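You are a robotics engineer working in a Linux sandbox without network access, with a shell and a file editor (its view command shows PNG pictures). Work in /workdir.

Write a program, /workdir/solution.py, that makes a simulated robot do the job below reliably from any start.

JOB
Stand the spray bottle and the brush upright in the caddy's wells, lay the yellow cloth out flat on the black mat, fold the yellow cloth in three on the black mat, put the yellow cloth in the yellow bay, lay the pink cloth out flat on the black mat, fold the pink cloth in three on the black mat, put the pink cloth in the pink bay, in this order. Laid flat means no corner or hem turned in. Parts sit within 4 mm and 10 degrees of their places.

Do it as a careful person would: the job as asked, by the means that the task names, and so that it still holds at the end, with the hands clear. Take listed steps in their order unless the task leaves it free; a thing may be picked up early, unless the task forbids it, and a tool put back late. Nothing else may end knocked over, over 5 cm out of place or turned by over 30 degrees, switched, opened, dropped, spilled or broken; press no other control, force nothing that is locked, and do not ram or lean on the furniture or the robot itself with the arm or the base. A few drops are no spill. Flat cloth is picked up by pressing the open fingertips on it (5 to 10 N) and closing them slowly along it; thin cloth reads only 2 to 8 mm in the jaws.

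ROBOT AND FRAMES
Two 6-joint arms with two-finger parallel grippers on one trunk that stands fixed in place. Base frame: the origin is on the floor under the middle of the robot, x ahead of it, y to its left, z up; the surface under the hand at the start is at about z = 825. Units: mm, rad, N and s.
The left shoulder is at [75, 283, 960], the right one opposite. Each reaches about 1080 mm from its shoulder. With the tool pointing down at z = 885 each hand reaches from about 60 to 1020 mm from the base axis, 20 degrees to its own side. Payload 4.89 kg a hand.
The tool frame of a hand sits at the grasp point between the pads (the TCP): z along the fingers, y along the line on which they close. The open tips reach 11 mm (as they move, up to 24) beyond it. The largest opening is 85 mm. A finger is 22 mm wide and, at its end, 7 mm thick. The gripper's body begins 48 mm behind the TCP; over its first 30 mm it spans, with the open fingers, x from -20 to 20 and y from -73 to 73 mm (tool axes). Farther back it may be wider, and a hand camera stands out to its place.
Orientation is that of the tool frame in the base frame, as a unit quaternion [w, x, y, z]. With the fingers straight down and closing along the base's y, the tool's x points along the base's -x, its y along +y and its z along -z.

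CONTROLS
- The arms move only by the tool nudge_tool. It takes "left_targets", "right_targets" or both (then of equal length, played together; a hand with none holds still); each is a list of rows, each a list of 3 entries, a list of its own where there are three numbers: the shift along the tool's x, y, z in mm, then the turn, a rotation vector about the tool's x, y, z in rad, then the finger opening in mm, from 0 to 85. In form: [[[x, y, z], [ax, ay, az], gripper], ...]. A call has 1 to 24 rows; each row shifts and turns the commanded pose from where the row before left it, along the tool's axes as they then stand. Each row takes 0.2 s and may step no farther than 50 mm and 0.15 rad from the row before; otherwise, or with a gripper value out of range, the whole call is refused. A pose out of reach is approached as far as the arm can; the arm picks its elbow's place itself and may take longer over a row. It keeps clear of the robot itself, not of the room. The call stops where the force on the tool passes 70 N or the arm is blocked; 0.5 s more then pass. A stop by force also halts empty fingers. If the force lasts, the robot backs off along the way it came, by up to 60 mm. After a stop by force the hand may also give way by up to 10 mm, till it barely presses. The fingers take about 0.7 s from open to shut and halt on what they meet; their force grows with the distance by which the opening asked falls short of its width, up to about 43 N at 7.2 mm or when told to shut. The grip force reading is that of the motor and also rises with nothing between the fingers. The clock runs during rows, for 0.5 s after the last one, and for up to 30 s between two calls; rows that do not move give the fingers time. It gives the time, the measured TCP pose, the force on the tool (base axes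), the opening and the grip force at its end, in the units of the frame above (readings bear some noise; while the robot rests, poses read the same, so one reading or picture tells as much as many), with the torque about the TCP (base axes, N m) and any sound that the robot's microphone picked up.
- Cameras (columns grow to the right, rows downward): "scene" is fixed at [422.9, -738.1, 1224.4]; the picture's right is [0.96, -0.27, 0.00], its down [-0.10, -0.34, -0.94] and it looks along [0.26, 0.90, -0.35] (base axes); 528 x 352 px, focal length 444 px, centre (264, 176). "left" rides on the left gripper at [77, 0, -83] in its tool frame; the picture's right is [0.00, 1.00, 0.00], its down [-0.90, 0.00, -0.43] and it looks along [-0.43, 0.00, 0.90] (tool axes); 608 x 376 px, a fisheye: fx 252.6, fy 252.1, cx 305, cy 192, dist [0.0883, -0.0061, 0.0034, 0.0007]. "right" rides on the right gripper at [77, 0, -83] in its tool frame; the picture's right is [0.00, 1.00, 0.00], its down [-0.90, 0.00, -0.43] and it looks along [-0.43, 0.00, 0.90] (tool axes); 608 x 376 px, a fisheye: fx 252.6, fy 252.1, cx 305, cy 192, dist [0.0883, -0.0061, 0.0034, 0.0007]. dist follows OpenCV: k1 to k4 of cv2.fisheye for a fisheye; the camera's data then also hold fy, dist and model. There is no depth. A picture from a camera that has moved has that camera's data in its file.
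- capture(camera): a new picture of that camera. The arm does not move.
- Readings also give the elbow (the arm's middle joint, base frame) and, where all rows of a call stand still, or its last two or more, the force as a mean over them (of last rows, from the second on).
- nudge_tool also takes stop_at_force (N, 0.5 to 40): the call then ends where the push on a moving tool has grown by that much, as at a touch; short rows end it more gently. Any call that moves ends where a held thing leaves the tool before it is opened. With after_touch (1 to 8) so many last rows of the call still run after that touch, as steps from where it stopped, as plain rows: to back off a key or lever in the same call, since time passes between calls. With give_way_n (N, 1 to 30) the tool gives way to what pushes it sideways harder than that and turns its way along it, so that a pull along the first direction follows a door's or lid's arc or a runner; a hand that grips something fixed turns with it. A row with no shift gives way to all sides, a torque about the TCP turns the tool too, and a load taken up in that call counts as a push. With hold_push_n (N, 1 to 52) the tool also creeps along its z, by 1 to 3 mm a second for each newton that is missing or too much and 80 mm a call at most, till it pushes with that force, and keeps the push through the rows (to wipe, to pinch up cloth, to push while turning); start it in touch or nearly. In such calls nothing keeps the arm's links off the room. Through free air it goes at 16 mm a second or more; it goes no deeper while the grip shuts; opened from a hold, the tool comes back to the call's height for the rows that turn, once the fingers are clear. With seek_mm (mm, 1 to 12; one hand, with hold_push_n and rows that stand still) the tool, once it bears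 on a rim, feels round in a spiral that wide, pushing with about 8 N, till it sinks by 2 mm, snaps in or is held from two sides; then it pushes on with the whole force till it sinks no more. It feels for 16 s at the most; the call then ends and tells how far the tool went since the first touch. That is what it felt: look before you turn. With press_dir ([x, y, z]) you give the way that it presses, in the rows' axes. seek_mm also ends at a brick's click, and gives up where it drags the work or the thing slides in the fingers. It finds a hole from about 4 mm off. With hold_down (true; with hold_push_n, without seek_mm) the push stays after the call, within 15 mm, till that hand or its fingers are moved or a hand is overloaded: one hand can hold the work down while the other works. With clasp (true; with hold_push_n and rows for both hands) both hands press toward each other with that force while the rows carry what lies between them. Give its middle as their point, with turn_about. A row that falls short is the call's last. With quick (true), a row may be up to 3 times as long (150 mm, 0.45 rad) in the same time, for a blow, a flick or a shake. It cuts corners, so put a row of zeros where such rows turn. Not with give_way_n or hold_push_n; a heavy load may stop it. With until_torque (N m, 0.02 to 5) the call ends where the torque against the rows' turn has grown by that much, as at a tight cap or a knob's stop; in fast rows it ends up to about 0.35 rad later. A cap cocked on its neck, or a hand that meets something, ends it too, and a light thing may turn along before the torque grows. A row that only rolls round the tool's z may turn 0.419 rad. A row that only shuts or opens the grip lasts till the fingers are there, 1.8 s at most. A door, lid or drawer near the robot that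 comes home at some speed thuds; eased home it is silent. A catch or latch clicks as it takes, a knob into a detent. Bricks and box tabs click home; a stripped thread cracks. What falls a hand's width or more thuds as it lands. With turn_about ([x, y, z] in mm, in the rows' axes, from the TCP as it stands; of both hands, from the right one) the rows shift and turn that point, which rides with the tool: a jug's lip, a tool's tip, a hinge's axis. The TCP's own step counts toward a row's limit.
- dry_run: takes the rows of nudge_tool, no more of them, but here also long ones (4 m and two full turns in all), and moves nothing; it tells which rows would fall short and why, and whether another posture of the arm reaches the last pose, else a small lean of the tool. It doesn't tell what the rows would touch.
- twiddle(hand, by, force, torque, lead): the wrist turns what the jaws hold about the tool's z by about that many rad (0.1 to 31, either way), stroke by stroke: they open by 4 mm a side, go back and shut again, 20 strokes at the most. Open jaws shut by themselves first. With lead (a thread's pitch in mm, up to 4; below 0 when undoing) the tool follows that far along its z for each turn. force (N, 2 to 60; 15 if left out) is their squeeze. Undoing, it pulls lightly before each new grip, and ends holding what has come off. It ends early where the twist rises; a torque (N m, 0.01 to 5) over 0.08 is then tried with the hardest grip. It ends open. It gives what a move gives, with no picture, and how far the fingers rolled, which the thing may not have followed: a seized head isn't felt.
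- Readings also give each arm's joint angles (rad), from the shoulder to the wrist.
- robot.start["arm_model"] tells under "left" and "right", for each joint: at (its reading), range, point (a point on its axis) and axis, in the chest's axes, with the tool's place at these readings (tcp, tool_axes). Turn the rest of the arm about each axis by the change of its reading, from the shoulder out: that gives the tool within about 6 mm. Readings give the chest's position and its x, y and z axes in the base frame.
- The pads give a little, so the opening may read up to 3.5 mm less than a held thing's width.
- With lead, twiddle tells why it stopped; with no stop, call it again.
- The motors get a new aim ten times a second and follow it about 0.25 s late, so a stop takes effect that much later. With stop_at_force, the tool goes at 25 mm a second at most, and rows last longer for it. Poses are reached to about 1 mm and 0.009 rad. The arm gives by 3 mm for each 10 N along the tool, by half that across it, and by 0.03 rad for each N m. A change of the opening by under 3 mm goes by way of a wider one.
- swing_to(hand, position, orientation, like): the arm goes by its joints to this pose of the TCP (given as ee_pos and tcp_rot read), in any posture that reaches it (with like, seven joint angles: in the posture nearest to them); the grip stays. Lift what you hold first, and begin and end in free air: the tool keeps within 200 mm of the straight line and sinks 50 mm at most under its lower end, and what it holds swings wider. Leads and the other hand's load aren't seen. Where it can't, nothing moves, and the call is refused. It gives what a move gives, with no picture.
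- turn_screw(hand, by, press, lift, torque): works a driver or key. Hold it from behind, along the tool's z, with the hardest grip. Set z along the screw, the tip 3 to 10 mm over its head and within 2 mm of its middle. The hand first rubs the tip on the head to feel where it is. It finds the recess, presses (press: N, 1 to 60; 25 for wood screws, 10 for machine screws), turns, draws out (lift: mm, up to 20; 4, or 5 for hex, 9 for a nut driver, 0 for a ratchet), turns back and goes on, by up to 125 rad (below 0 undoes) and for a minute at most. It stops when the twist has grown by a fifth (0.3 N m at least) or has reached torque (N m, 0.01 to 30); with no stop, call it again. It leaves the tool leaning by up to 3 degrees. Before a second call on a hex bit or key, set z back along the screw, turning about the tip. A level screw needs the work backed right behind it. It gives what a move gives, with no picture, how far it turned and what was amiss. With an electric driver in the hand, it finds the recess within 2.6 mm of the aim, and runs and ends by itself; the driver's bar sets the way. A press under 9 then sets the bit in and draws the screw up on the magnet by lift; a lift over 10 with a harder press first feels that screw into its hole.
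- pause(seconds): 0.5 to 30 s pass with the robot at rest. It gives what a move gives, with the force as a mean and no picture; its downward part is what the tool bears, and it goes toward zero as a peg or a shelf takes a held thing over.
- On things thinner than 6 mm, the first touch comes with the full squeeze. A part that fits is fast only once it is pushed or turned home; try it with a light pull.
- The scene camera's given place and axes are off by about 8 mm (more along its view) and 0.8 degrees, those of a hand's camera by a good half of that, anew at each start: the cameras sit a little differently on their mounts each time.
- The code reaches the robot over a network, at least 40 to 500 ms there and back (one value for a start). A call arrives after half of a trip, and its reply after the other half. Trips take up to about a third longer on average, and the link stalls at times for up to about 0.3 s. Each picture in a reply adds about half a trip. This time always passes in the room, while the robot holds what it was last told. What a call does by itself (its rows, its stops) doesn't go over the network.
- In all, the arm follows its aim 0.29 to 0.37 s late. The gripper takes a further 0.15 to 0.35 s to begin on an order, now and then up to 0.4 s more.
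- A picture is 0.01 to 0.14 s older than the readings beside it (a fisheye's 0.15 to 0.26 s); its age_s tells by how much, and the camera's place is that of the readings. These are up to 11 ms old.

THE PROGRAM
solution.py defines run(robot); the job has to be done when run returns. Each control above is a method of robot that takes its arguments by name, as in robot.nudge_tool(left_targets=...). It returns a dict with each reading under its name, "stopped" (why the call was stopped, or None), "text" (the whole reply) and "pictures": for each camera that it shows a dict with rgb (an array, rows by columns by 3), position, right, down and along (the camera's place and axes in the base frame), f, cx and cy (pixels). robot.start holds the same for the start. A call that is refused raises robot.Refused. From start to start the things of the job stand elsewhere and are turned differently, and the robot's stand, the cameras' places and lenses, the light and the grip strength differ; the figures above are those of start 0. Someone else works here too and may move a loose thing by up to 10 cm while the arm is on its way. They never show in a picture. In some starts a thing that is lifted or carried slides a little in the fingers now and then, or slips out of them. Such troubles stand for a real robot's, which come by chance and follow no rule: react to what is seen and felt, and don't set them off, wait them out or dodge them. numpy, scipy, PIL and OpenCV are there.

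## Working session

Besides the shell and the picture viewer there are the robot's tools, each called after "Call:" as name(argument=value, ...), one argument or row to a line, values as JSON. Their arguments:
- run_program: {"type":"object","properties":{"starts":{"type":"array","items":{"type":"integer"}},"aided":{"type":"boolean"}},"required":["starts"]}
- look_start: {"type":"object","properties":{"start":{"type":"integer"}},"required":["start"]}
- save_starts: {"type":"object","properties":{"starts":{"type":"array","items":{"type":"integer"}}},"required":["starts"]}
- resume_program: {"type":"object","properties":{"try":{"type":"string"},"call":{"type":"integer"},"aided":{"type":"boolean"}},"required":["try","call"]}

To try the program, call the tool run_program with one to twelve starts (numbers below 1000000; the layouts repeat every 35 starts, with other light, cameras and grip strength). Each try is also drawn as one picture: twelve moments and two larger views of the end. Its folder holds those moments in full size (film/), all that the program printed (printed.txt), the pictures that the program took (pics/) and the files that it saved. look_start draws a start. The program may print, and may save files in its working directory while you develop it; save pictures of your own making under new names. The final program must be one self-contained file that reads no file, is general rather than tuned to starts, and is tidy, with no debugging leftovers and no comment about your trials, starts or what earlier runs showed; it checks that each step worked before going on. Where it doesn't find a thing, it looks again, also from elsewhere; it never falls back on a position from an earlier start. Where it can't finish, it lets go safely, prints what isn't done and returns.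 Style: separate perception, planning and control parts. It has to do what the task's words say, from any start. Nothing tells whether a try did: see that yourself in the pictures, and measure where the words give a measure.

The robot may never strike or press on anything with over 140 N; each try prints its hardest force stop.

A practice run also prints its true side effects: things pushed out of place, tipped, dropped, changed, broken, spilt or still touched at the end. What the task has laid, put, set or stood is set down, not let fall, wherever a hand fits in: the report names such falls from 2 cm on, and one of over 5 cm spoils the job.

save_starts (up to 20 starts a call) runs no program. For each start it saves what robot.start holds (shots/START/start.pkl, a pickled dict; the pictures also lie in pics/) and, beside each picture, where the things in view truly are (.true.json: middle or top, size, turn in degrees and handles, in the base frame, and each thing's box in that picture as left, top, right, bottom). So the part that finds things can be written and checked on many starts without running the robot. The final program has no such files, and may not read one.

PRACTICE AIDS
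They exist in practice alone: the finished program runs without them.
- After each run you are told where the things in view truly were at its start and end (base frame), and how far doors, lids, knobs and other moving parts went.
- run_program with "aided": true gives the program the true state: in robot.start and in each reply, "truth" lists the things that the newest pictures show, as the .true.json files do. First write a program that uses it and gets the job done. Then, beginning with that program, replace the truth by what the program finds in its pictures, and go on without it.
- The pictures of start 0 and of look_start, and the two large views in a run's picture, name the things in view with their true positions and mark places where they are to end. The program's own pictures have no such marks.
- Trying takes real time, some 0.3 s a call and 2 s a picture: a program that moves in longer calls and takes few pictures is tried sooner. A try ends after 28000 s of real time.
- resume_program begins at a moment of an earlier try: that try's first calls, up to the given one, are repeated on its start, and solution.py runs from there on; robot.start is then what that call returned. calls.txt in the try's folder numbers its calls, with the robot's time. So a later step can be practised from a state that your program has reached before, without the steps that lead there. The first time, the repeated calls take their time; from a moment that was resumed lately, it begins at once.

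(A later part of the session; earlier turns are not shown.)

View /workdir/dev/m_scene0.png

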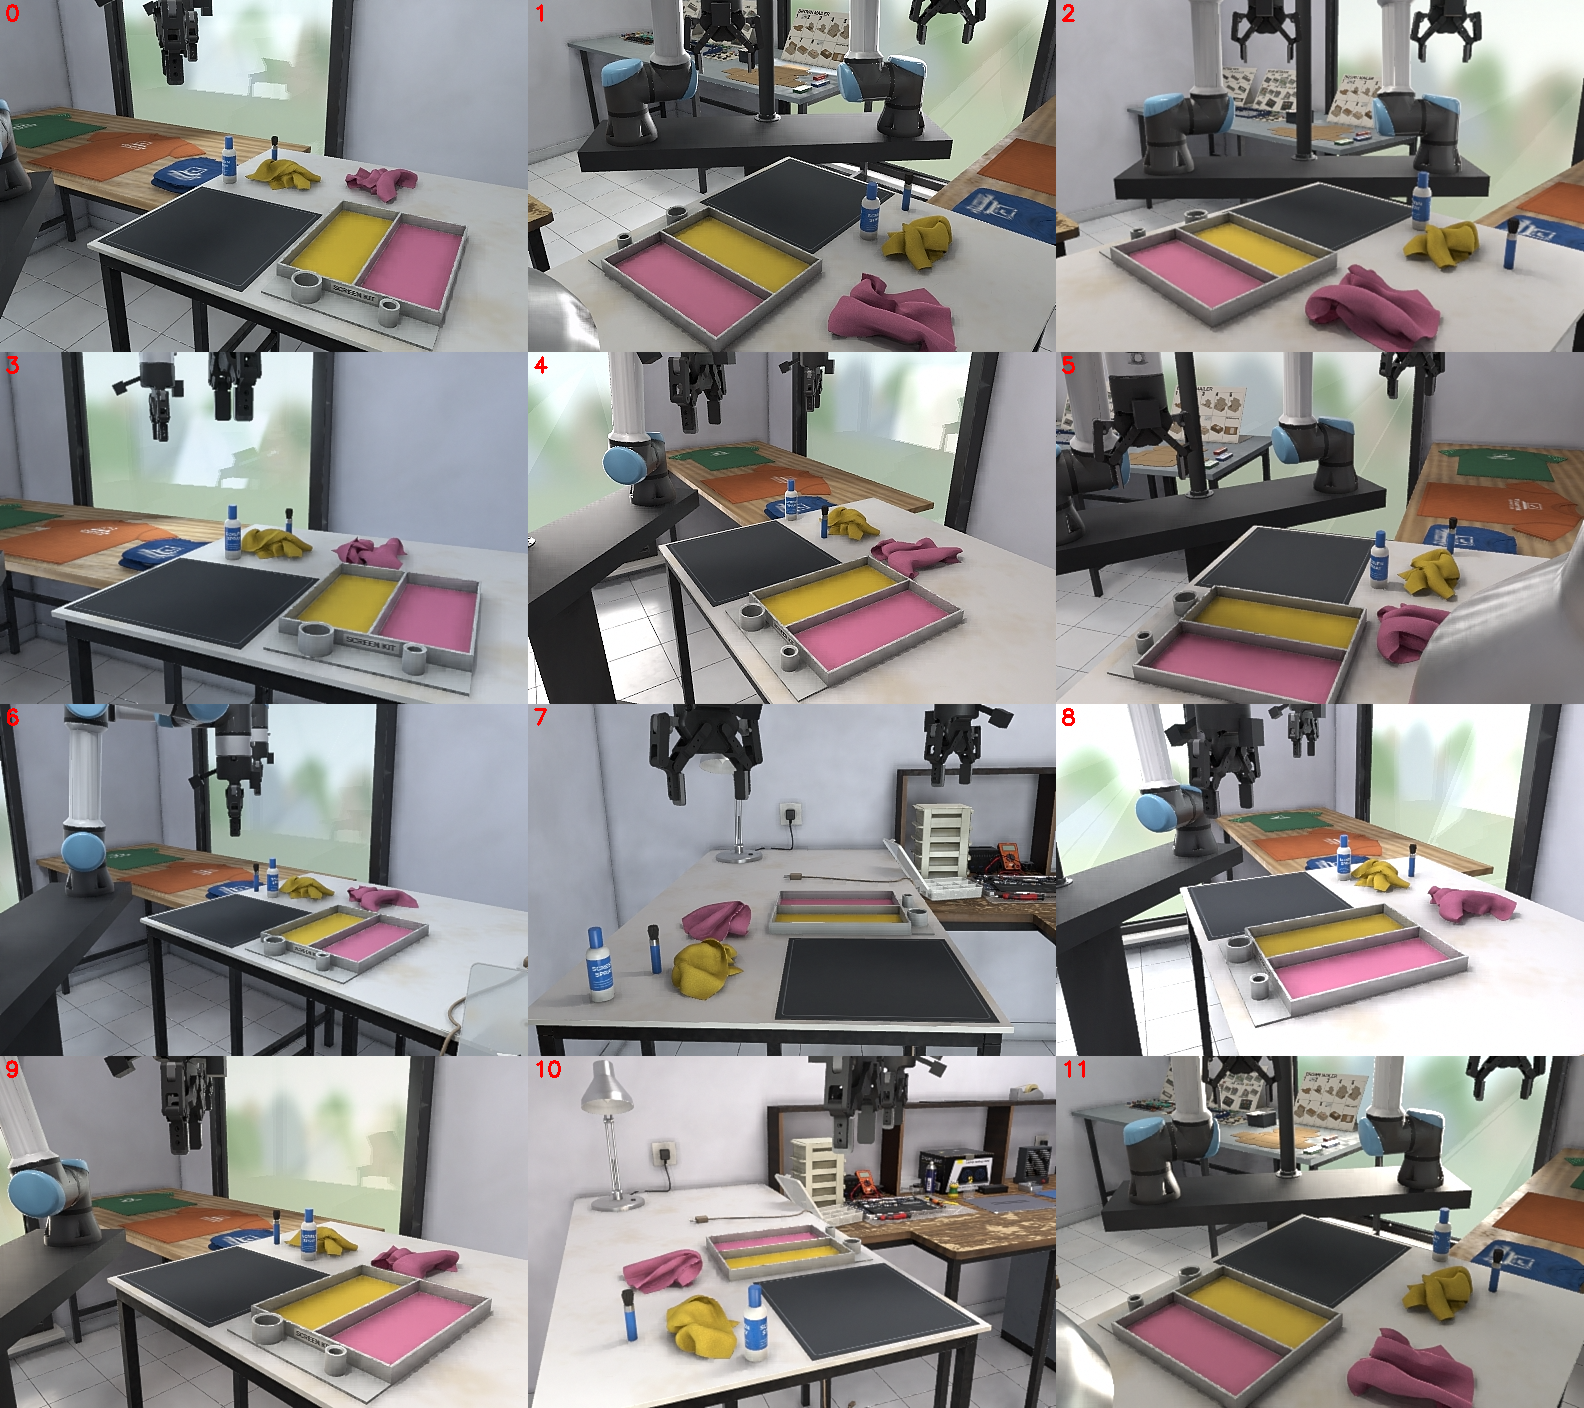

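```bash
cd /workdir; cat > dev/summ2.py <<'E'
import json,pickle,numpy as np,cv2
for s in range(35):
    th={}
    for c in ['scene','left','right']:
        for t in json.load(open(f'shots/{s}/pics/000_{c}.true.json'))['things']:
            th.setdefault(t['name'],t)
    m=th['black mat']; o=np.array(m['top'])
    f=lambda n:tuple(int(x) for x in np.array(th[n].get('centre',th[n].get('top')))[:2]-o[:2])
    print(s,'mat',m['top'],m['yaw'],m['size'],'cad',f('cleaning caddy'),th['cleaning caddy']['yaw'],'bot',f('screen spray bottle'),'br',f('dusting brush'),'Y',f('yellow cloth'),'P',f('pink cloth'), [n for n in th if n not in ('black mat','cleaning caddy','screen spray bottle','dusting brush','yellow cloth','pink cloth','yellow bay','pink bay','folded blue t-shirt')])
    print('      Yc',(np.array(th['yellow cloth']['corners'])-np.array(th['yellow cloth']['centre'])).astype(int).tolist(),'Pc',(np.array(th['pink cloth']['corners'])-np.array(th['pink cloth']['centre'])).astype(int).tolist())
E
python3 dev/summ2.py
```

```text
0 mat [541.0, 42.0, 827.0] -135.0 [306.0, 306.0] cad (233, -194) -45.0 bot (72, 237) br (208, 310) Y (207, 208) P (404, 101) []
      Yc [[81, -25, -5], [-51, 70, -12], [-92, 53, -15], [19, -80, -8]] Pc [[103, 2, -2], [-16, 100, -17], [-76, 26, -1], [-24, -89, -6]]
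1 mat [541.0, 42.0, 827.0] -135.0 [306.0, 306.0] cad (233, -194) -45.0 bot (165, 117) br (69, 221) Y (207, 208) P (394, 88) []
      Yc [[81, -25, -5], [-51, 70, -12], [-92, 54, -15], [19, -80, -8]] Pc [[26, -91, -5], [99, 55, 1], [-38, 94, -15], [-84, -17, -3]]
2 mat [541.0, 42.0, 827.0] -135.0 [306.0, 306.0] cad (233, -194) -45.0 bot (98, 188) br (278, 291) Y (207, 208) P (409, 42) []
      Yc [[81, -25, -5], [-51, 70, -12], [-92, 53, -15], [19, -80, -8]] Pc [[7, -83, -7], [100, 24, -16], [-33, 92, -17], [-84, 9, -4]]
3 mat [541.0, 42.0, 827.0] -135.0 [306.0, 306.0] cad (233, -194) -45.0 bot (105, 185) br (261, 255) Y (207, 208) P (373, 79) []
      Yc [[81, -25, -5], [-51, 70, -12], [-92, 54, -15], [19, -80, -8]] Pc [[4, -97, -8], [111, 43, -5], [-42, 95, -16], [-79, -38, 0]]
4 mat [541.0, 42.0, 827.0] -135.0 [306.0, 306.0] cad (233, -194) -45.0 bot (38, 242) br (149, 137) Y (207, 208) P (356, 56) []
      Yc [[81, -25, -5], [-51, 70, -12], [-92, 53, -15], [19, -80, -8]] Pc [[-3, -97, -13], [115, 24, 9], [-25, 97, -15], [-86, 14, -9]]
5 mat [541.0, 42.0, 827.0] -135.0 [306.0, 306.0] cad (233, -194) -45.0 bot (175, 99) br (134, 318) Y (207, 208) P (348, 53) []
      Yc [[81, -25, -5], [-51, 70, -12], [-92, 54, -15], [19, -80, -8]] Pc [[35, -79, -3], [90, 32, 3], [-34, 96, -16], [-79, -21, -10]]
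6 mat [541.0, 42.0, 827.0] -135.0 [306.0, 306.0] cad (233, -194) -45.0 bot (108, 183) br (61, 247) Y (207, 208) P (382, 95) []
      Yc [[81, -25, -5], [-51, 70, -12], [-92, 54, -15], [19, -80, -8]] Pc [[105, -53, -16], [60, 77, -9], [-66, 50, 6], [-17, -84, -16]]
7 mat [541.0, 42.0, 827.0] -135.0 [306.0, 306.0] cad (233, -194) -45.0 bot (234, 371) br (259, 268) Y (207, 208) P (366, 55) []
      Yc [[81, -25, -5], [-51, 70, -12], [-92, 53, -15], [19, -80, -8]] Pc [[23, -75, -9], [82, 52, -10], [-69, 70, -20], [-81, 4, -8]]
8 mat [541.0, 42.0, 827.0] -135.0 [306.0, 306.0] cad (233, -194) -45.0 bot (117, 197) br (274, 277) Y (207, 208) P (411, 86) []
      Yc [[81, -25, -5], [-51, 70, -12], [-92, 54, -15], [19, -80, -8]] Pc [[102, -5, 5], [-4, 106, -17], [-72, 24, 2], [-1, -85, -3]]
9 mat [541.0, 42.0, 827.0] -135.0 [306.0, 306.0] cad (233, -194) -45.0 bot (168, 119) br (97, 242) Y (207, 208) P (366, 36) []
      Yc [[81, -25, -5], [-51, 70, -12], [-92, 53, -15], [19, -80, -8]] Pc [[105, 20, 4], [34, 91, -6], [-72, 22, -3], [-22, -90, -16]]
10 mat [541.0, 42.0, 827.0] -135.0 [306.0, 306.0] cad (233, -194) -45.0 bot (82, 239) br (288, 275) Y (207, 208) P (390, 37) []
      Yc [[81, -25, -5], [-51, 70, -12], [-92, 53, -15], [19, -80, -8]] Pc [[104, -8, -17], [-5, 95, -18], [-66, -1, 0], [8, -89, 0]]
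11 mat [576.0, 6.0, 827.0] -135.0 [306.0, 306.0] cad (234, -193) -45.0 bot (61, 260) br (200, 311) Y (208, 209) P (402, 76) []
      Yc [[80, -25, -5], [-52, 70, -12], [-93, 53, -15], [18, -80, -8]] Pc [[15, -82, -16], [97, 56, 1], [-59, 80, -15], [-79, 7, -2]]
12 mat [576.0, 77.0, 827.0] -135.0 [306.0, 306.0] cad (234, -194) -45.0 bot (92, 220) br (102, 288) Y (208, 209) P (394, 48) []
      Yc [[80, -25, -5], [-52, 70, -12], [-93, 53, -15], [18, -80, -8]] Pc [[107, -3, -1], [10, 98, -17], [-71, 43, -3], [-14, -88, -17]]
13 mat [541.0, 42.0, 827.0] -135.0 [306.0, 306.0] cad (233, -194) -45.0 bot (84, 232) br (308, 270) Y (207, 208) P (389, 70) []
      Yc [[81, -25, -5], [-51, 70, -12], [-92, 53, -15], [19, -80, -8]] Pc [[93, -7, 13], [9, 104, -17], [-70, 5, 2], [-4, -87, -3]]
14 mat [541.0, 42.0, 827.0] -135.0 [306.0, 306.0] cad (233, -194) -45.0 bot (88, 157) br (127, 313) Y (207, 208) P (400, 82) []
      Yc [[81, -25, -5], [-51, 70, -12], [-92, 53, -15], [19, -80, -8]] Pc [[-2, -92, -19], [105, 33, -18], [-21, 99, -19], [-77, 2, -5]]
15 mat [541.0, 42.0, 827.0] -135.0 [306.0, 306.0] cad (233, -194) -45.0 bot (255, 274) br (204, 306) Y (207, 208) P (422, 98) ['orange t-shirt']
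      Yc [[81, -25, -5], [-51, 70, -12], [-92, 53, -15], [19, -80, -8]] Pc [[1, -97, -2], [102, 51, -13], [-54, 111, -13], [-86, -20, -13]]
16 mat [576.0, 77.0, 827.0] -135.0 [306.0, 306.0] cad (234, -194) -45.0 bot (82, 193) br (107, 293) Y (208, 208) P (399, 108) []
      Yc [[80, -24, -5], [-52, 70, -12], [-93, 54, -15], [18, -79, -8]] Pc [[11, -96, -10], [101, 44, -16], [-27, 96, -18], [-90, -17, -9]]
17 mat [541.0, 42.0, 827.0] -135.0 [306.0, 306.0] cad (233, -194) -45.0 bot (58, 221) br (176, 309) Y (207, 208) P (420, 86) []
      Yc [[81, -25, -5], [-51, 70, -12], [-92, 54, -15], [19, -80, -8]] Pc [[116, 17, 10], [-4, 100, -16], [-80, 23, -5], [-16, -94, -4]]
18 mat [541.0, 42.0, 827.0] -135.0 [306.0, 306.0] cad (233, -194) -45.0 bot (118, 175) br (149, 121) Y (207, 208) P (410, 93) []
      Yc [[81, -25, -5], [-51, 70, -12], [-92, 54, -15], [19, -80, -8]] Pc [[7, -94, -10], [110, 51, -16], [-47, 88, -16], [-93, 4, -10]]
19 mat [541.0, 42.0, 827.0] -135.0 [306.0, 306.0] cad (233, -194) -45.0 bot (54, 241) br (108, 302) Y (207, 208) P (407, 92) []
      Yc [[81, -25, -5], [-51, 70, -12], [-92, 54, -15], [19, -80, -8]] Pc [[20, -96, -16], [87, 73, 4], [-51, 99, -16], [-87, -11, -9]]Traceback (most recent call last):
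  File "/workdir/dev/summ2.py", line 9, in <module>
    print(s,'mat',m['top'],m['yaw'],m['size'],'cad',f('cleaning caddy'),th['cleaning caddy']['yaw'],'bot',f('screen spray bottle'),'br',f('dusting brush'),'Y',f('yellow cloth'),'P',f('pink cloth'), [n for n in th if n not in ('black mat','cleaning caddy','screen spray bottle','dusting brush','yellow cloth','pink cloth','yellow bay','pink bay','folded blue t-shirt')])
                                                    ~^^^^^^^^^^^^^^^^^^
  File "/workdir/dev/summ2.py", line 8, in <lambda>
    f=lambda n:tuple(int(x) for x in np.array(th[n].get('centre',th[n].get('top')))[:2]-o[:2])
                                              ~~^^^
KeyError: 'cleaning caddy'
```

View /workdir/dev/m_left1.png

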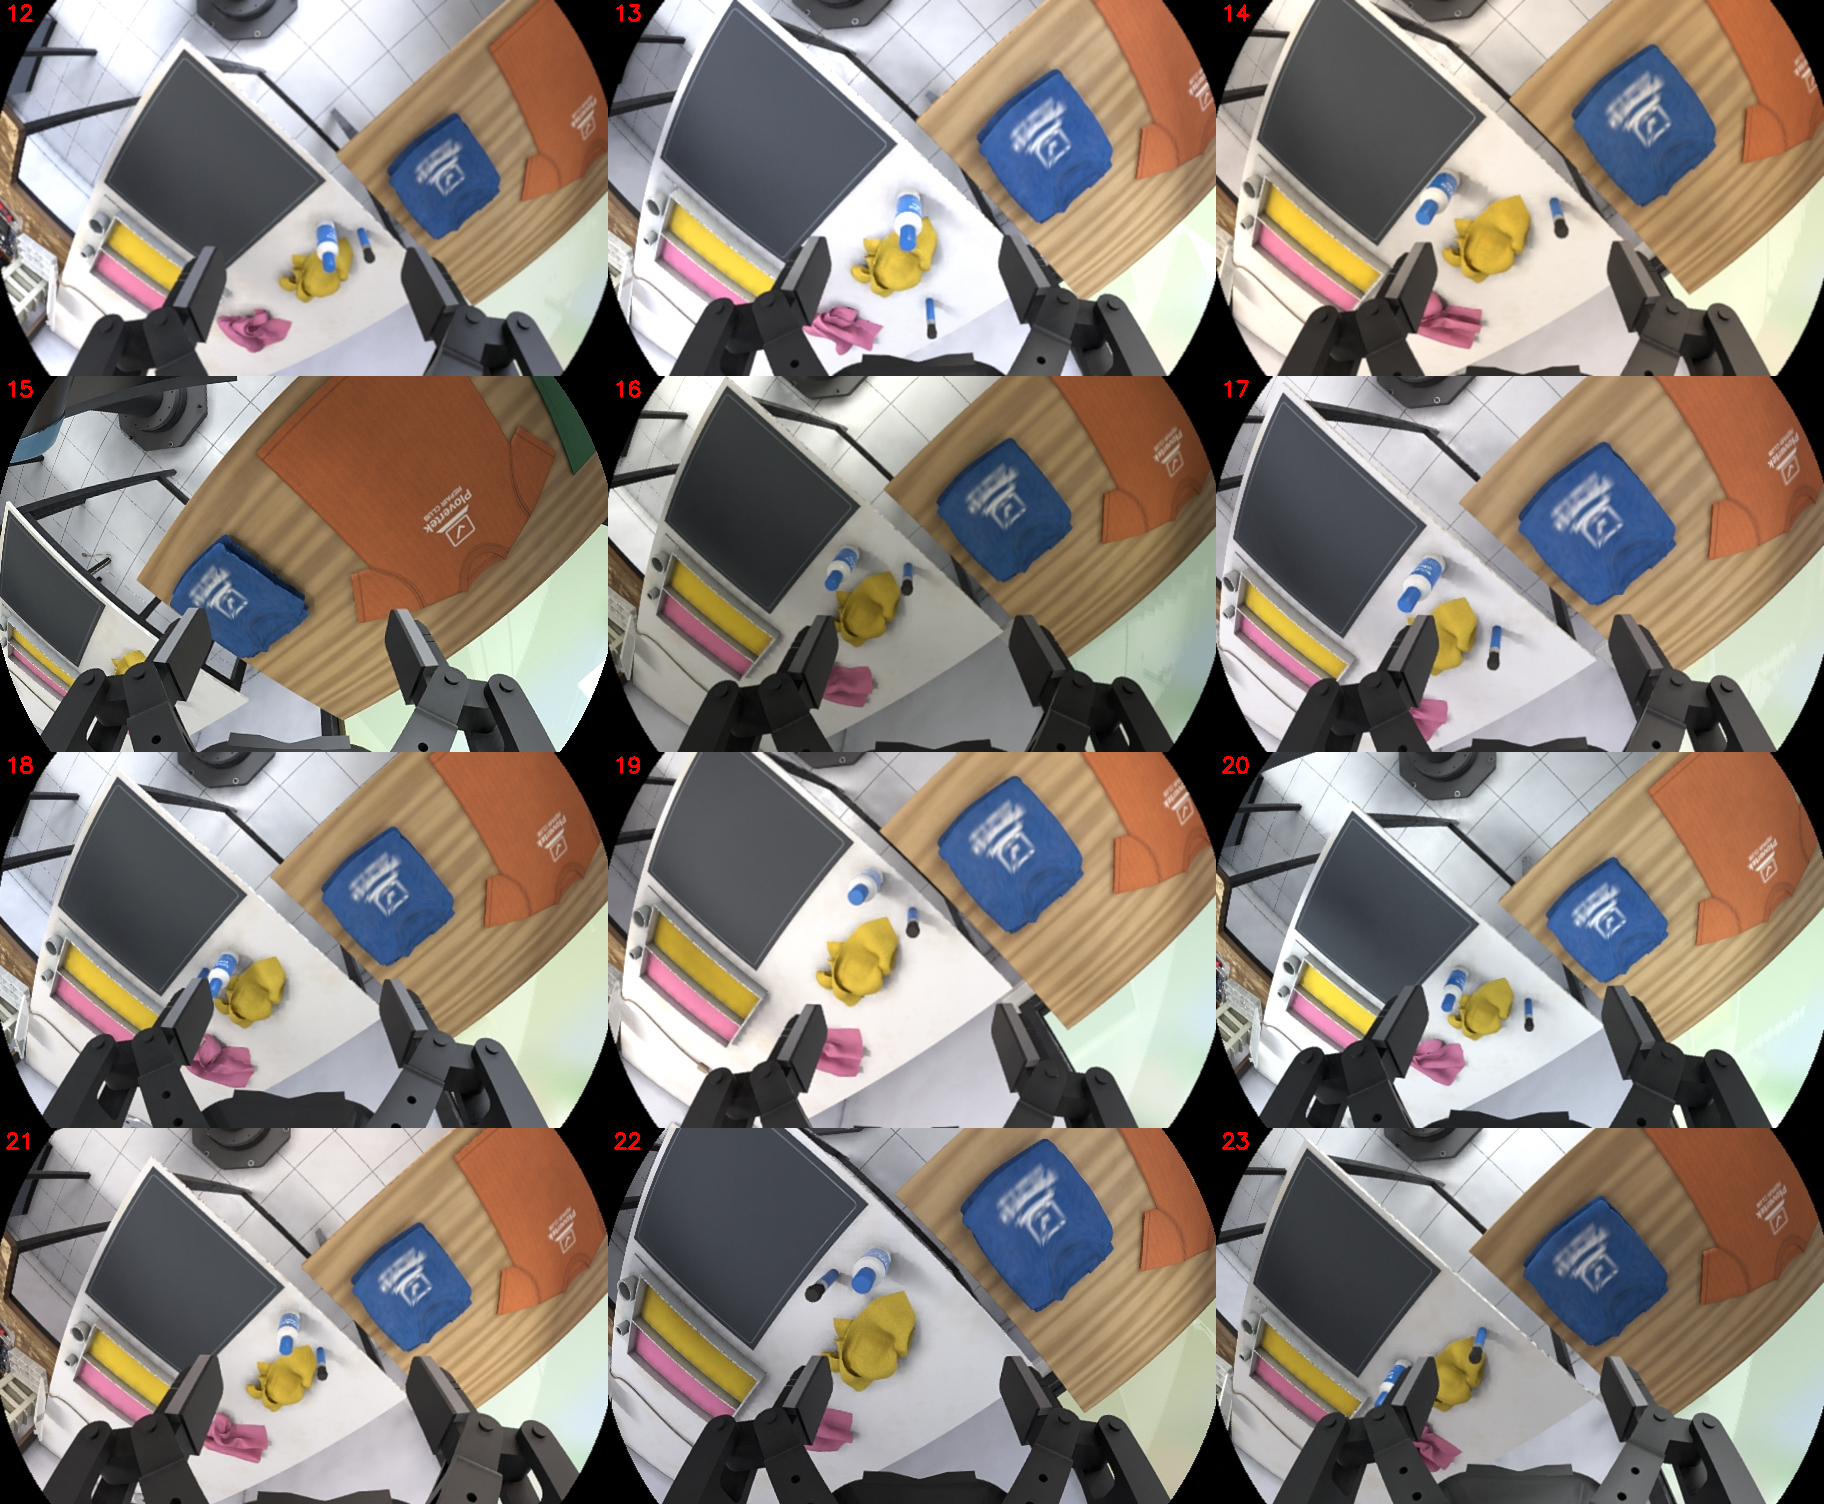

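```bash
cd /workdir; cat > dev/summ2.py <<'E'
import json,pickle,numpy as np,cv2
for s in range(20,35):
    th={}
    for c in ['scene','left','right']:
        for t in json.load(open(f'shots/{s}/pics/000_{c}.true.json'))['things']:
            th.setdefault(t['name'],t)
    m=th['black mat']; o=np.array(m['top'])
    f=lambda n:tuple(int(x) for x in np.array(th[n].get('centre',th[n].get('top')))[:2]-o[:2]) if n in th else None
    print(s,'mat',m['top'],m['yaw'],'cad',f('cleaning caddy'),'bot',f('screen spray bottle'),'br',f('dusting brush'),'Y',f('yellow cloth'),'P',f('pink cloth'), (np.array(th['yellow cloth']['corners'])-np.array(th['yellow cloth']['centre'])).astype(int).tolist()[0])
E
python3 dev/summ2.py; grep -E "^[0-9]" dev/summ.txt | tail -22
```

```text
20 mat [541.0, 42.0, 827.0] -135.0 cad None bot (102, 172) br (174, 308) Y (207, 208) P (361, 58) [81, -25, -5]
21 mat [541.0, 42.0, 827.0] -135.0 cad (233, -194) bot (58, 226) br (128, 283) Y (207, 208) P (389, 64) [81, -25, -5]
22 mat [541.0, 42.0, 827.0] -135.0 cad (233, -194) bot (70, 228) br (90, 166) Y (207, 208) P (383, 63) [81, -25, -5]
23 mat [541.0, 42.0, 827.0] -135.0 cad (233, -194) bot (182, 120) br (105, 276) Y (207, 208) P (406, 94) [81, -25, -5]
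24 mat [576.0, 77.0, 827.0] -135.0 cad (234, -194) bot (292, 331) br (93, 264) Y (208, 209) P (376, 83) [80, -25, -5]
25 mat [541.0, 42.0, 827.0] -135.0 cad None bot (82, 199) br (141, 323) Y (207, 208) P (432, 85) [81, -25, -5]
26 mat [541.0, 42.0, 827.0] -135.0 cad (233, -194) bot (101, 189) br (287, 266) Y (207, 208) P (373, 82) [81, -25, -5]
27 mat [541.0, 42.0, 827.0] -135.0 cad (233, -194) bot (71, 235) br (104, 175) Y (207, 208) P (399, 77) [81, -25, -5]
28 mat [612.0, 42.0, 827.0] -135.0 cad None bot (97, 205) br (82, 266) Y (207, 208) P (367, 94) [81, -25, -5]
29 mat [541.0, 42.0, 827.0] -135.0 cad (233, -194) bot (109, 197) br (119, 281) Y (207, 208) P (356, 72) [81, -25, -5]
30 mat [541.0, 42.0, 827.0] -135.0 cad (233, -194) bot (82, 206) br (126, 175) Y (207, 208) P (342, 33) [81, -25, -5]
31 mat [576.0, 77.0, 827.0] -135.0 cad None bot (92, 218) br (236, 293) Y (208, 208) P (394, 104) [80, -24, -5]
32 mat [541.0, 42.0, 827.0] -135.0 cad (233, -194) bot (107, 202) br (128, 156) Y (207, 208) P (390, 73) [81, -25, -5]
33 mat [541.0, 42.0, 827.0] -135.0 cad (233, -194) bot (89, 197) br (130, 294) Y (207, 208) P (402, 81) [81, -25, -5]
34 mat [541.0, 42.0, 827.0] -135.0 cad (233, -194) bot (90, 210) br (179, 309) Y (207, 208) P (353, 38) [81, -25, -5]
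13 L [532.0, 280.4, 1075.3] R [525.5, -195.1, 1072.7] cam [ 739.7 -750.8 1297. ] [0.1, 0.0, 960.0]
14 L [570.3, 306.2, 1080.0] R [534.5, -169.0, 1114.7] cam [ 535.7  899.  1205.6] [0.0, 0.0, 960.2]
15 L [362.1, 661.6, 1093.7] R [527.7, -188.4, 1136.0] cam [ 940.1 -735.1 1191.8] [-0.1, 0.1, 960.0]
16 L [573.1, 385.1, 1139.8] R [556.0, -70.5, 1108.3] cam [ 391.5  866.9 1224.7] [-0.1, -0.0, 959.8]
17 L [527.9, 389.3, 1071.0] R [549.1, -112.8, 1124.9] cam [ 124.7  692.1 1268.5] [0.2, -0.1, 960.1]
18 L [513.7, 350.8, 1141.2] R [551.6, -99.7, 1101.7] cam [1518.2   69.3 1245.9] [0.0, 0.2, 959.9]
19 L [611.3, 341.9, 1117.0] R [644.8, -189.4, 1066.5] cam [ 532.1  893.6 1293.6] [0.1, -0.0, 959.9]
20 L [451.5, 332.1, 1167.8] R [467.5, -79.8, 1177.5] cam [ 124.1  715.  1251.4] [0.1, 0.1, 959.9]
21 L [472.9, 301.2, 1164.4] R [528.4, -187.9, 1144.2] cam [1235.3 -563.8 1230.4] [0.1, 0.1, 959.8]
22 L [617.3, 317.6, 1065.5] R [616.1, -164.8, 1092.4] cam [1003.1 -728.  1154.3] [-0.2, 0.2, 960.0]
23 L [525.9, 380.4, 1105.2] R [534.1, -169.4, 1093.4] cam [1509.8   43.7 1269. ] [0.2, -0.0, 960.2]
24 L [539.4, 434.4, 1146.3] R [625.1, -167.7, 1068.5] cam [ 949.9 -704.5 1234.7] [0.1, -0.2, 959.8]
25 L [633.6, 392.1, 1091.6] R [464.7, -95.0, 1160.5] cam [ 513.1 -767.1 1193.2] [0.1, 0.1, 960.0]
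26 L [640.8, 343.4, 1064.6] R [551.5, -99.5, 1075.3] cam [1165.  -638.5 1167.8] [-0.0, -0.0, 959.8]
27 L [540.5, 375.5, 1076.6] R [560.1, -205.4, 1160.0] cam [1491.   104.3 1321.8] [-0.0, -0.1, 960.0]
28 L [644.5, 443.9, 1069.3] R [465.8, -88.6, 1161.7] cam [ 307.4 -658.7 1221.4] [-0.2, 0.0, 960.0]
29 L [561.0, 387.3, 1096.7] R [553.2, -90.8, 1099.6] cam [1478.8   88.5 1349.3] [-0.0, -0.1, 959.8]
30 L [511.4, 305.0, 1078.3] R [570.8, -182.3, 1161.1] cam [ 736.4 -742.2 1322.7] [0.1, 0.0, 959.9]
31 L [594.0, 352.6, 1146.7] R [470.0, -64.3, 1155.8] cam [ 910.4 -702.2 1277.6] [-0.1, -0.0, 960.1]
32 L [505.7, 241.7, 1086.0] R [597.4, -106.4, 1078.8] cam [ 823.3 -741.7 1295.7] [-0.0, -0.1, 960.1]
33 L [567.5, 298.6, 1081.6] R [544.9, -131.3, 1118.2] cam [1110.3 -657.2 1228.3] [0.1, 0.0, 960.0]
34 L [577.6, 435.1, 1105.9] R [533.5, -171.3, 1097.7] cam [1518.   -30.4 1219.2] [0.0, -0.1, 960.0]
```

Call:
look_start(
  start=3,
)

```text
t: 0.0
left_ee_pos: [525.1, 383.0, 1074.5]
left_tcp_rot: [0.0, 0.0, 1.0, 0.0]
left_ft_force: [-0.4, 0.2, 0.9]
left_ft_torque: [0.0, 0.01, 0.0]
left_gripper_width: 85.1
left_grip_force: 0.0
left_joint angles: [-0.211, -0.093, 0.0, 1.834, 1.742, 1.571, -0.211]
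left_elbow: [24.5, 405.3, 1381.3]
right_ee_pos: [543.9, -136.2, 1121.5]
right_tcp_rot: [0.0, 0.0, 1.0, 0.0]
right_ft_force: [0.0, -0.6, 0.1]
right_ft_torque: [0.0, 0.01, -0.01]
right_gripper_width: 85.4
right_grip_force: 0.1
right_joint angles: [0.29, 0.126, 0.0, 1.492, 1.618, 1.571, 0.288]
right_elbow: [108.3, -395.7, 1380.4]
chest position: [0.2, 0.1, 960.0]
chest axes: [[1.0, 0.0002, 0.0], [-0.0002, 1.0, 0.0], [0.0, 0.0, 1.0]]
pictures: runs/003_start3/pics/000_scene.png, runs/003_start3/pics/000_right.png, runs/003_start3/pics/000_left.png
```

View /workdir/runs/003_start3/pics/000_scene.png

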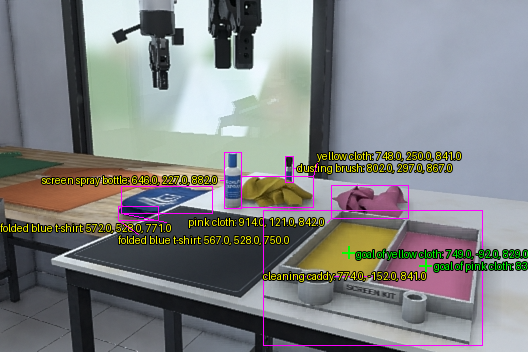

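```bash
cd /workdir; cat > dev/lib0.py <<'E'
import time
import numpy as np
import cv2
from scipy.spatial.transform import Rotation as Rot

UP = np.array([0., 0., 1.])
def unit(v):
    v = np.asarray(v, float); return v / np.linalg.norm(v)
def quat_mat(q):
    return Rot.from_quat([q[1], q[2], q[3], q[0]]).as_matrix()
def tool_rot(yaw, lean=0.0, lean_az=None):
    """yaw: azimuth of -x tool (0: as at start); lean toward lean_az"""
    R = Rot.from_euler('z', yaw).as_matrix() @ np.diag([-1., 1., -1.])
    az = yaw if lean_az is None else lean_az
    ax = np.array([np.sin(az), -np.cos(az), 0.])
    return Rot.from_rotvec(ax * lean).as_matrix() @ R

class Arms:
    def __init__(self, robot):
        self.robot = robot
        self.r = robot.start
        self.grip = {h: min(85., self.r[h + '_gripper_width']) for h in ('left', 'right')}
    def pos(self, h): return np.array(self.r[h + '_ee_pos'], float)
    def rot(self, h): return quat_mat(self.r[h + '_tcp_rot'])
    def rows(self, h, path):
        p, R = self.pos(h), self.rot(h)
        out = []
        for q, S, g in path:
            out.append([(R.T @ (q - p)).tolist(), Rot.from_matrix(R.T @ S).as_rotvec().tolist(), float(g)])
            p, R = q, S
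        return out
    def play(self, paths, **kw):
        n = max(len(p) for p in paths.values())
        paths = {h: p + [p[-1]] * (n - len(p)) for h, p in paths.items()}
        for i in range(0, n, 24):
            self.r = self.robot.nudge_tool(**{h + '_targets': self.rows(h, p[i:i + 24]) for h, p in paths.items()}, **kw)
            for h, p in paths.items(): self.grip[h] = p[min(i + 24, n) - 1][2]
            if self.r['stopped']:
                print('stopped', self.r['stopped']); break
        return self.r
    def move(self, step=40., turn=0.13, rest=0, **kw):
        goals = {h: kw.pop(h) for h in ('left', 'right') if h in kw}
        n = 1; seg = {}
        for h, g in goals.items():
            q = self.pos(h) if g[0] is None else np.array(g[0], float)
            S = self.rot(h) if len(g) < 2 or g[1] is None else g[1]
            w = self.grip[h] if len(g) < 3 or g[2] is None else g[2]
            rv = Rot.from_matrix(self.rot(h).T @ S).as_rotvec()
            n = max(n, int(np.ceil(np.linalg.norm(q - self.pos(h)) / step)), int(np.ceil(np.linalg.norm(rv) / turn)))
            seg[h] = (q, rv, w)
        paths = {}
        for h, (q, rv, w) in seg.items():
            p, R = self.pos(h), self.rot(h)
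            paths[h] = [(p + (q - p) * k / n, R @ Rot.from_rotvec(rv * k / n).as_matrix(), w) for k in range(1, n + 1)]
            paths[h] += [paths[h][-1]] * rest
        return self.play(paths, **kw)
    def snap(self, cam):
        self.r = {**self.r, **self.robot.capture(camera=cam)}
        return self.r['pictures'][cam]
    def say(self, tag, h):
        r = self.r
        print(tag, 't', r['t'], h, r[h + '_ee_pos'], 'F', r[h + '_ft_force'], 'w', r[h + '_gripper_width'], 'gf', r[h + '_grip_force'], 'stop', r.get('stopped'), 'wall %.1f' % (time.time() - T0))
T0 = time.time()
def truth(r, name):
    for t in r.get('truth', []):
        if t['name'] == name: return t
E
cat > dev/e1.py <<'E'
def run(robot):
    A = Arms(robot)
    print(type(robot.start['truth']), str(robot.start['truth'])[:300])
    r = A.move(left=([700, 250, 1000], tool_rot(0)), right=([640, -260, 960], tool_rot(0)))
    print(r.keys(), r['text'], list(r.get('pictures', {})))
    A.say('a', 'left'); A.say('a', 'right')
    r = robot.capture(camera='left'); print(r.keys(), r['text'], str(r.get('truth'))[:2000])
    A.snap('right'); A.say('b', 'right')
    A.move(left=([850, 130, 980], tool_rot(-0.3, 0.2)), right=([640, -260, 920], tool_rot(0,-0.43)))
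    A.say('c', 'left'); A.say('c', 'right')
    A.snap('left'); A.snap('right')
    A.move(left=([600, 350, 1100], tool_rot(0)), right=([640, -260, 1000], tool_rot(0)))
    A.move(right=([560, 42, 1000], tool_rot(0,-0.3)))
    A.snap('right')
    A.move(right=([541, 42, 860], tool_rot(0)))
    A.say('d', 'right')
    A.move(right=([541, 42, 825],), step=4, stop_at_force=5)
    A.say('touch open', 'right'); print(A.r['text'])
    A.move(right=(A.pos('right'),), rest=2)
    A.say('still', 'right')
    A.move(right=(A.pos('right')+[0,0,30],None,40))
    A.move(right=([541, 42, 825],), step=4, stop_at_force=5)
    A.say('touch 40', 'right')
    A.move(right=(A.pos('right')+[0,0,30],None,20))
    A.move(right=([541, 42, 825],), step=4, stop_at_force=5)
    A.say('touch 20', 'right')
    A.move(right=(A.pos('right')+[0,0,30],None,0))
    A.move(right=([541, 42, 825],), step=4, stop_at_force=5)
    A.say('touch 0', 'right')
    A.snap('right')
    A.move(right=(A.pos('right')+[0,0,100],None,0))
    A.say('end', 'right')
    import os; print(os.getcwd(), os.listdir('.'), os.cpu_count())
E
cat dev/lib0.py dev/e1.py > solution.py
```

```text
(no output)
```

Call:
run_program(
  starts=[0],
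  aided=true,
)

```text
start 0: the program ran to its end; ended at 34 s after 20 calls; force stops 0; side effects: none; picture: runs/004_start0/film.png
truly, at the start (base frame, mm): screen spray bottle middle [613.0, 279.0, 882.0], turned 19.0 degrees; dusting brush middle [749.0, 352.0, 867.0], turned -40.0 degrees; yellow cloth middle [748.0, 250.0, 841.0]; black mat top [541.0, 42.0, 827.0], turned -135.0 degrees; yellow bay top [749.0, -93.0, 829.0], turned -45.0 degrees; pink cloth middle [945.0, 143.0, 843.0]; pink bay top [834.0, -177.0, 829.0], turned -45.0 degrees; folded blue t-shirt middle [572.0, 528.0, 771.0], turned -44.0 degrees; folded blue t-shirt middle [567.0, 528.0, 750.0], turned -46.0 degrees; cleaning caddy middle [774.0, -152.0, 841.0], turned -45.0 degrees
truly, at the end (base frame, mm): screen spray bottle middle [613.0, 279.0, 882.0], turned 19.0 degrees; dusting brush middle [749.0, 352.0, 867.0], turned -40.0 degrees; yellow cloth middle [748.0, 250.0, 841.0]; black mat top [541.0, 42.0, 827.0], turned -135.0 degrees; yellow bay top [749.0, -93.0, 829.0], turned -45.0 degrees; pink cloth middle [945.0, 143.0, 843.0]; pink bay top [834.0, -177.0, 829.0], turned -45.0 degrees; cleaning caddy middle [774.0, -152.0, 841.0], turned -45.0 degrees; folded blue t-shirt middle [572.0, 528.0, 771.0], turned -44.0 degrees; folded blue t-shirt middle [567.0, 528.0, 750.0], turned -46.0 degrees
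truly, parts that move: screw box lid turns from 0 (shut) to 185 (open) degrees: 125.6 at the start, 125.6 to 125.6 on the way, 125.6 at the end
 as far along as the tool got wall 25.3
t: 16.8
left_ee_pos: [596.7, 351.0, 1096.1]
left_tcp_rot: [0.003, 0.003, 1.0, 0.001]
left_ft_force: [-0.5, 0.3, -0.8]
left_ft_torque: [0.05, -0.01, -0.02]
left_gripper_width: 85.1
left_grip_force: 0.1
left_joint angles: [-0.122, 0.08, 0.0, 1.609, 1.693, 1.573, -0.127]
left_elbow: [93.2, 416.8, 1384.1]
right_ee_pos: [541.5, 41.1, 837.8]
right_tcp_rot: [-0.001, -0.001, 1.0, 0.0]
right_ft_force: [0.1, 0.3, 0.1]
right_ft_torque: [-0.04, 0.0, -0.01]
right_gripper_width: 85.0
right_grip_force: 0.0
right_joint angles: [0.56, 0.593, 0.0, 1.611, 2.203, 1.569, 0.56]
right_elbow: [254.2, -289.7, 1312.6]
right joints allow a turn about the tool's z of: [2.443, -3.491]
chest position: [-0.1, -0.1, 960.1]
chest axes: [[1.0, 0.0, 0.0], [0.0, 1.0, 0.0], [0.0, 0.0, 1.0]]
stopped in row 8 (right hand): the force on the tool changed by as much as was asked; the commanded pose now lies on the row's line, as far along as the tool got
still t 18.4 right [541.5, 41.1, 837.9] F [-0.4, -0.5, 0.7] w 85.0 gf 0.9 stop None wall 26.9
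stopped stopped in row 7 (right hand): the force on the tool changed by as much as was asked; the commanded pose now lies on the row's line, as far along as the tool got
touch 40 t 22.5 right [541.6, 42.8, 849.6] F [0.2, 1.0, -0.1] w 40.6 gf 0.0 stop stopped in row 7 (right hand): the force on the tool changed by as much as was asked; the commanded pose now lies on the row's line, as far along as the tool got wall 31.1
stopped stopped in row 10 (right hand): the force on the tool changed by as much as was asked; the commanded pose now lies on the row's line, as far along as the tool got
touch 20 t 27.2 right [541.3, 42.0, 851.2] F [-0.2, -0.9, 0.8] w 20.3 gf 0.2 stop stopped in row 10 (right hand): the force on the tool changed by as much as was asked; the commanded pose now lies on the row's line, as far along as the tool got wall 36.1
stopped stopped in row 10 (right hand): the force on the tool changed by as much as was asked; the commanded pose now lies on the row's line, as far along as the tool got
touch 0 t 32.0 right [541.3, 43.0, 850.9] F [1.0, 0.9, 1.0] w 0.2 gf 30.9 stop stopped in row 10 (right hand): the force on the tool changed by as much as was asked; the commanded pose now lies on the row's line, as far along as the tool got wall 40.8
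end t 34.1 right [540.8, 42.1, 949.1] F [-0.1, -0.2, 0.1] w 0.2 gf 31.1 stop None wall 44.9
/workdir/runs/004_start0 ['.link', 'solution.py', 'printed.txt', 'pics'] 2
```

```bash
cd /workdir; ls -R runs/004_start0; cat runs/004_start0/printed.txt | cut -c1-400 | head -90; cat runs/004_start0/calls.txt | cut -c1-200
```

```text
runs/004_start0:
calls.txt
film
film.png
pics
printed.txt
solution.py

runs/004_start0/film:
00_0s.png
01_6s.png
02_6s.png
03_12s.png
04_12s.png
05_19s.png
06_19s.png
07_25s.png
08_25s.png
09_32s.png
10_32s.png
11_34s.png

runs/004_start0/pics:
000_left.json
000_left.png
000_right.json
000_right.png
000_scene.json
000_scene.png
002_left.json
002_left.png
003_right.json
003_right.png
006_left.json
006_left.png
007_right.json
007_right.png
011_right.json
011_right.png
024_right.json
024_right.png
<class 'list'> [{'name': 'screen spray bottle', 'centre': [613.0, 279.0, 882.0], 'size': [34.0, 34.0, 114.0], 'yaw': 19.0, 'tilt': 0, 'foot_top_z': [825.0, 939.0]}, {'name': 'dusting brush', 'centre': [749.0, 352.0, 867.0], 'size': [19.0, 19.0, 85.0], 'yaw': -40.0, 'tilt': 0, 'foot_top_z': [825.0, 910.0]}, {'name'
dict_keys(['stopped', 'text', 't', 'left_ee_pos', 'left_tcp_rot', 'left_ft_force', 'left_ft_torque', 'left_gripper_width', 'left_grip_force', 'left_joint angles', 'left_elbow', 'right_ee_pos', 'right_tcp_rot', 'right_ft_force', 'right_ft_torque', 'right_gripper_width', 'right_grip_force', 'right_joint angles', 'right_elbow', "left joints allow a turn about the tool's z of", "right joints allow a t
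left_ee_pos: [700.6, 251.4, 1001.3]
left_tcp_rot: [-0.001, 0.0, 1.0, 0.0]
left_ft_force: [0.2, 0.7, 0.0]
left_ft_torque: [0.0, 0.03, -0.01]
left_gripper_width: 85.1
left_grip_force: 0.0
left_joint angles: [0.054, 0.415, 0.0, 1.428, 1.841, 1.571, 0.054]
left_elbow: [232.4, 402.0, 1347.0]
right_ee_pos: [641.5, -261.2, 960.2]
right_tcp_rot: [-0.001, 0.0, 1.0, 0.001]
right_ft_force: [-0.2, 0.2, 0.9]
right_ft_torque: [-0.01, 0.0, -0.01]
right_gripper_width: 85.0
right_grip_force: 0.0
right_joint angles: [0.042, 0.314, 0.0, 1.682, 1.995, 1.569, 0.042]
right_elbow: [194.1, -406.6, 1366.0]
left joints allow a turn about the tool's z of: [2.967, -2.967]
right joints allow a turn about the tool's z of: [2.967, -2.967]
chest position: [-0.1, -0.1, 960.1]
chest axes: [[1.0, -0.0001, 0.0001], [0.0001, 1.0, 0.0], [-0.0001, 0.0, 1.0]] []
a t 2.5 left [700.6, 251.4, 1001.3] F [0.2, 0.7, 0.0] w 85.1 gf 0.0 stop None wall 2.2
a t 2.5 right [641.5, -261.2, 960.2] F [-0.2, 0.2, 0.9] w 85.0 gf 0.0 stop None wall 2.2
dict_keys(['stopped', 'text', 'taken', 'truth', 'pictures']) taken [{'name': 'screen spray bottle', 'centre': [613.0, 279.0, 882.0], 'size': [34.0, 34.0, 114.0], 'yaw': 19.0, 'tilt': 0, 'foot_top_z': [825.0, 939.0]}, {'name': 'dusting brush', 'centre': [749.0, 352.0, 867.0], 'size': [19.0, 19.0, 85.0], 'yaw': -40.0, 'tilt': 0, 'foot_top_z': [825.0, 910.0]}, {'name': 'yellow cloth', 'centre': [748.
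b t 2.5 right [641.5, -261.2, 960.2] F [-0.2, 0.2, 0.9] w 85.0 gf 0.0 stop None wall 6.6
c t 5.5 left [851.4, 128.7, 979.6] F [-0.9, -0.7, 0.1] w 85.1 gf 0.1 stop None wall 8.6
c t 5.5 right [637.9, -259.7, 920.3] F [-0.3, 0.1, -0.2] w 85.0 gf 0.0 stop None wall 8.6
d t 14.4 right [539.0, 42.7, 859.5] F [-1.2, 0.5, 0.4] w 85.0 gf 0.0 stop None wall 23.1
stopped stopped in row 8 (right hand): the force on the tool changed by as much as was asked; the commanded pose now lies on the row's line, as far along as the tool got
touch open t 16.8 right [541.5, 41.1, 837.8] F [0.1, 0.3, 0.1] w 85.0 gf 0.0 stop stopped in row 8 (right hand): the force on the tool changed by as much as was asked; the commanded pose now lies on the row's line, as far along as the tool got wall 25.3
t: 16.8
left_ee_pos: [596.7, 351.0, 1096.1]
left_tcp_rot: [0.003, 0.003, 1.0, 0.001]
left_ft_force: [-0.5, 0.3, -0.8]
left_ft_torque: [0.05, -0.01, -0.02]
left_gripper_width: 85.1
left_grip_force: 0.1
left_joint angles: [-0.122, 0.08, 0.0, 1.609, 1.693, 1.573, -0.127]
left_elbow: [93.2, 416.8, 1384.1]
right_ee_pos: [541.5, 41.1, 837.8]
right_tcp_rot: [-0.001, -0.001, 1.0, 0.0]
right_ft_force: [0.1, 0.3, 0.1]
right_ft_torque: [-0.04, 0.0, -0.01]
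right_gripper_width: 85.0
right_grip_force: 0.0
right_joint angles: [0.56, 0.593, 0.0, 1.611, 2.203, 1.569, 0.56]
right_elbow: [254.2, -289.7, 1312.6]
right joints allow a turn about the tool's z of: [2.443, -3.491]
chest position: [-0.1, -0.1, 960.1]
chest axes: [[1.0, 0.0, 0.0], [0.0, 1.0, 0.0], [0.0, 0.0, 1.0]]
stopped in row 8 (right hand): the force on the tool changed by as much as was asked; the commanded pose now lies on the row's line, as far along as the tool got
still t 18.4 right [541.5, 41.1, 837.9] F [-0.4, -0.5, 0.7] w 85.0 gf 0.9 stop None wall 26.9
stopped stopped in row 7 (right hand): the force on the tool changed by as much as was asked; the commanded pose now lies on the row's line, as far along as the tool got
touch 40 t 22.5 right [541.6, 42.8, 849.6] F [0.2, 1.0, -0.1] w 40.6 gf 0.0 stop stopped in row 7 (right hand): the force on the tool changed by as much as was asked; the commanded pose now lies on the row's line, as far along as the tool got wall 31.1
stopped stopped in row 10 (right hand): the force on the tool changed by as much as was asked; the commanded pose now lies on the row's line, as far along as the tool got
touch 20 t 27.2 right [541.3, 42.0, 851.2] F [-0.2, -0.9, 0.8] w 20.3 gf 0.2 stop stopped in row 10 (right hand): the force on the tool changed by as much as was asked; the commanded pose now lies on the row's line, as far along as the tool got wall 36.1
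stopped stopped in row 10 (right hand): the force on the tool changed by as much as was asked; the commanded pose now lies on the row's line, as far along as the tool got
touch 0 t 32.0 right [541.3, 43.0, 850.9] F [1.0, 0.9, 1.0] w 0.2 gf 30.9 stop stopped in row 10 (right hand): the force on the tool changed by as much as was asked; the commanded pose now lies on the row's line, as far along as the tool got wall 40.8
end t 34.1 right [540.8, 42.1, 949.1] F [-0.1, -0.2, 0.1] w 0.2 gf 31.1 stop None wall 44.9
/workdir/runs/004_start0 ['.link', 'solution.py', 'printed.txt', 'pics'] 2
1 2.5 s nudge_tool
2 2.8 s capture
3 3.4 s capture
4 5.5 s nudge_tool
5 5.8 s capture
6 6.4 s capture
7 9.5 s nudge_tool
8 12.1 s nudge_tool
9 12.4 s capture
10 14.4 s nudge_tool
11 16.8 s nudge_tool
12 18.4 s nudge_tool
13 20.2 s nudge_tool
14 22.5 s nudge_tool
15 24.3 s nudge_tool
16 27.2 s nudge_tool
17 29.0 s nudge_tool
18 32.0 s nudge_tool
19 32.3 s capture
20 34.1 s nudge_tool
```

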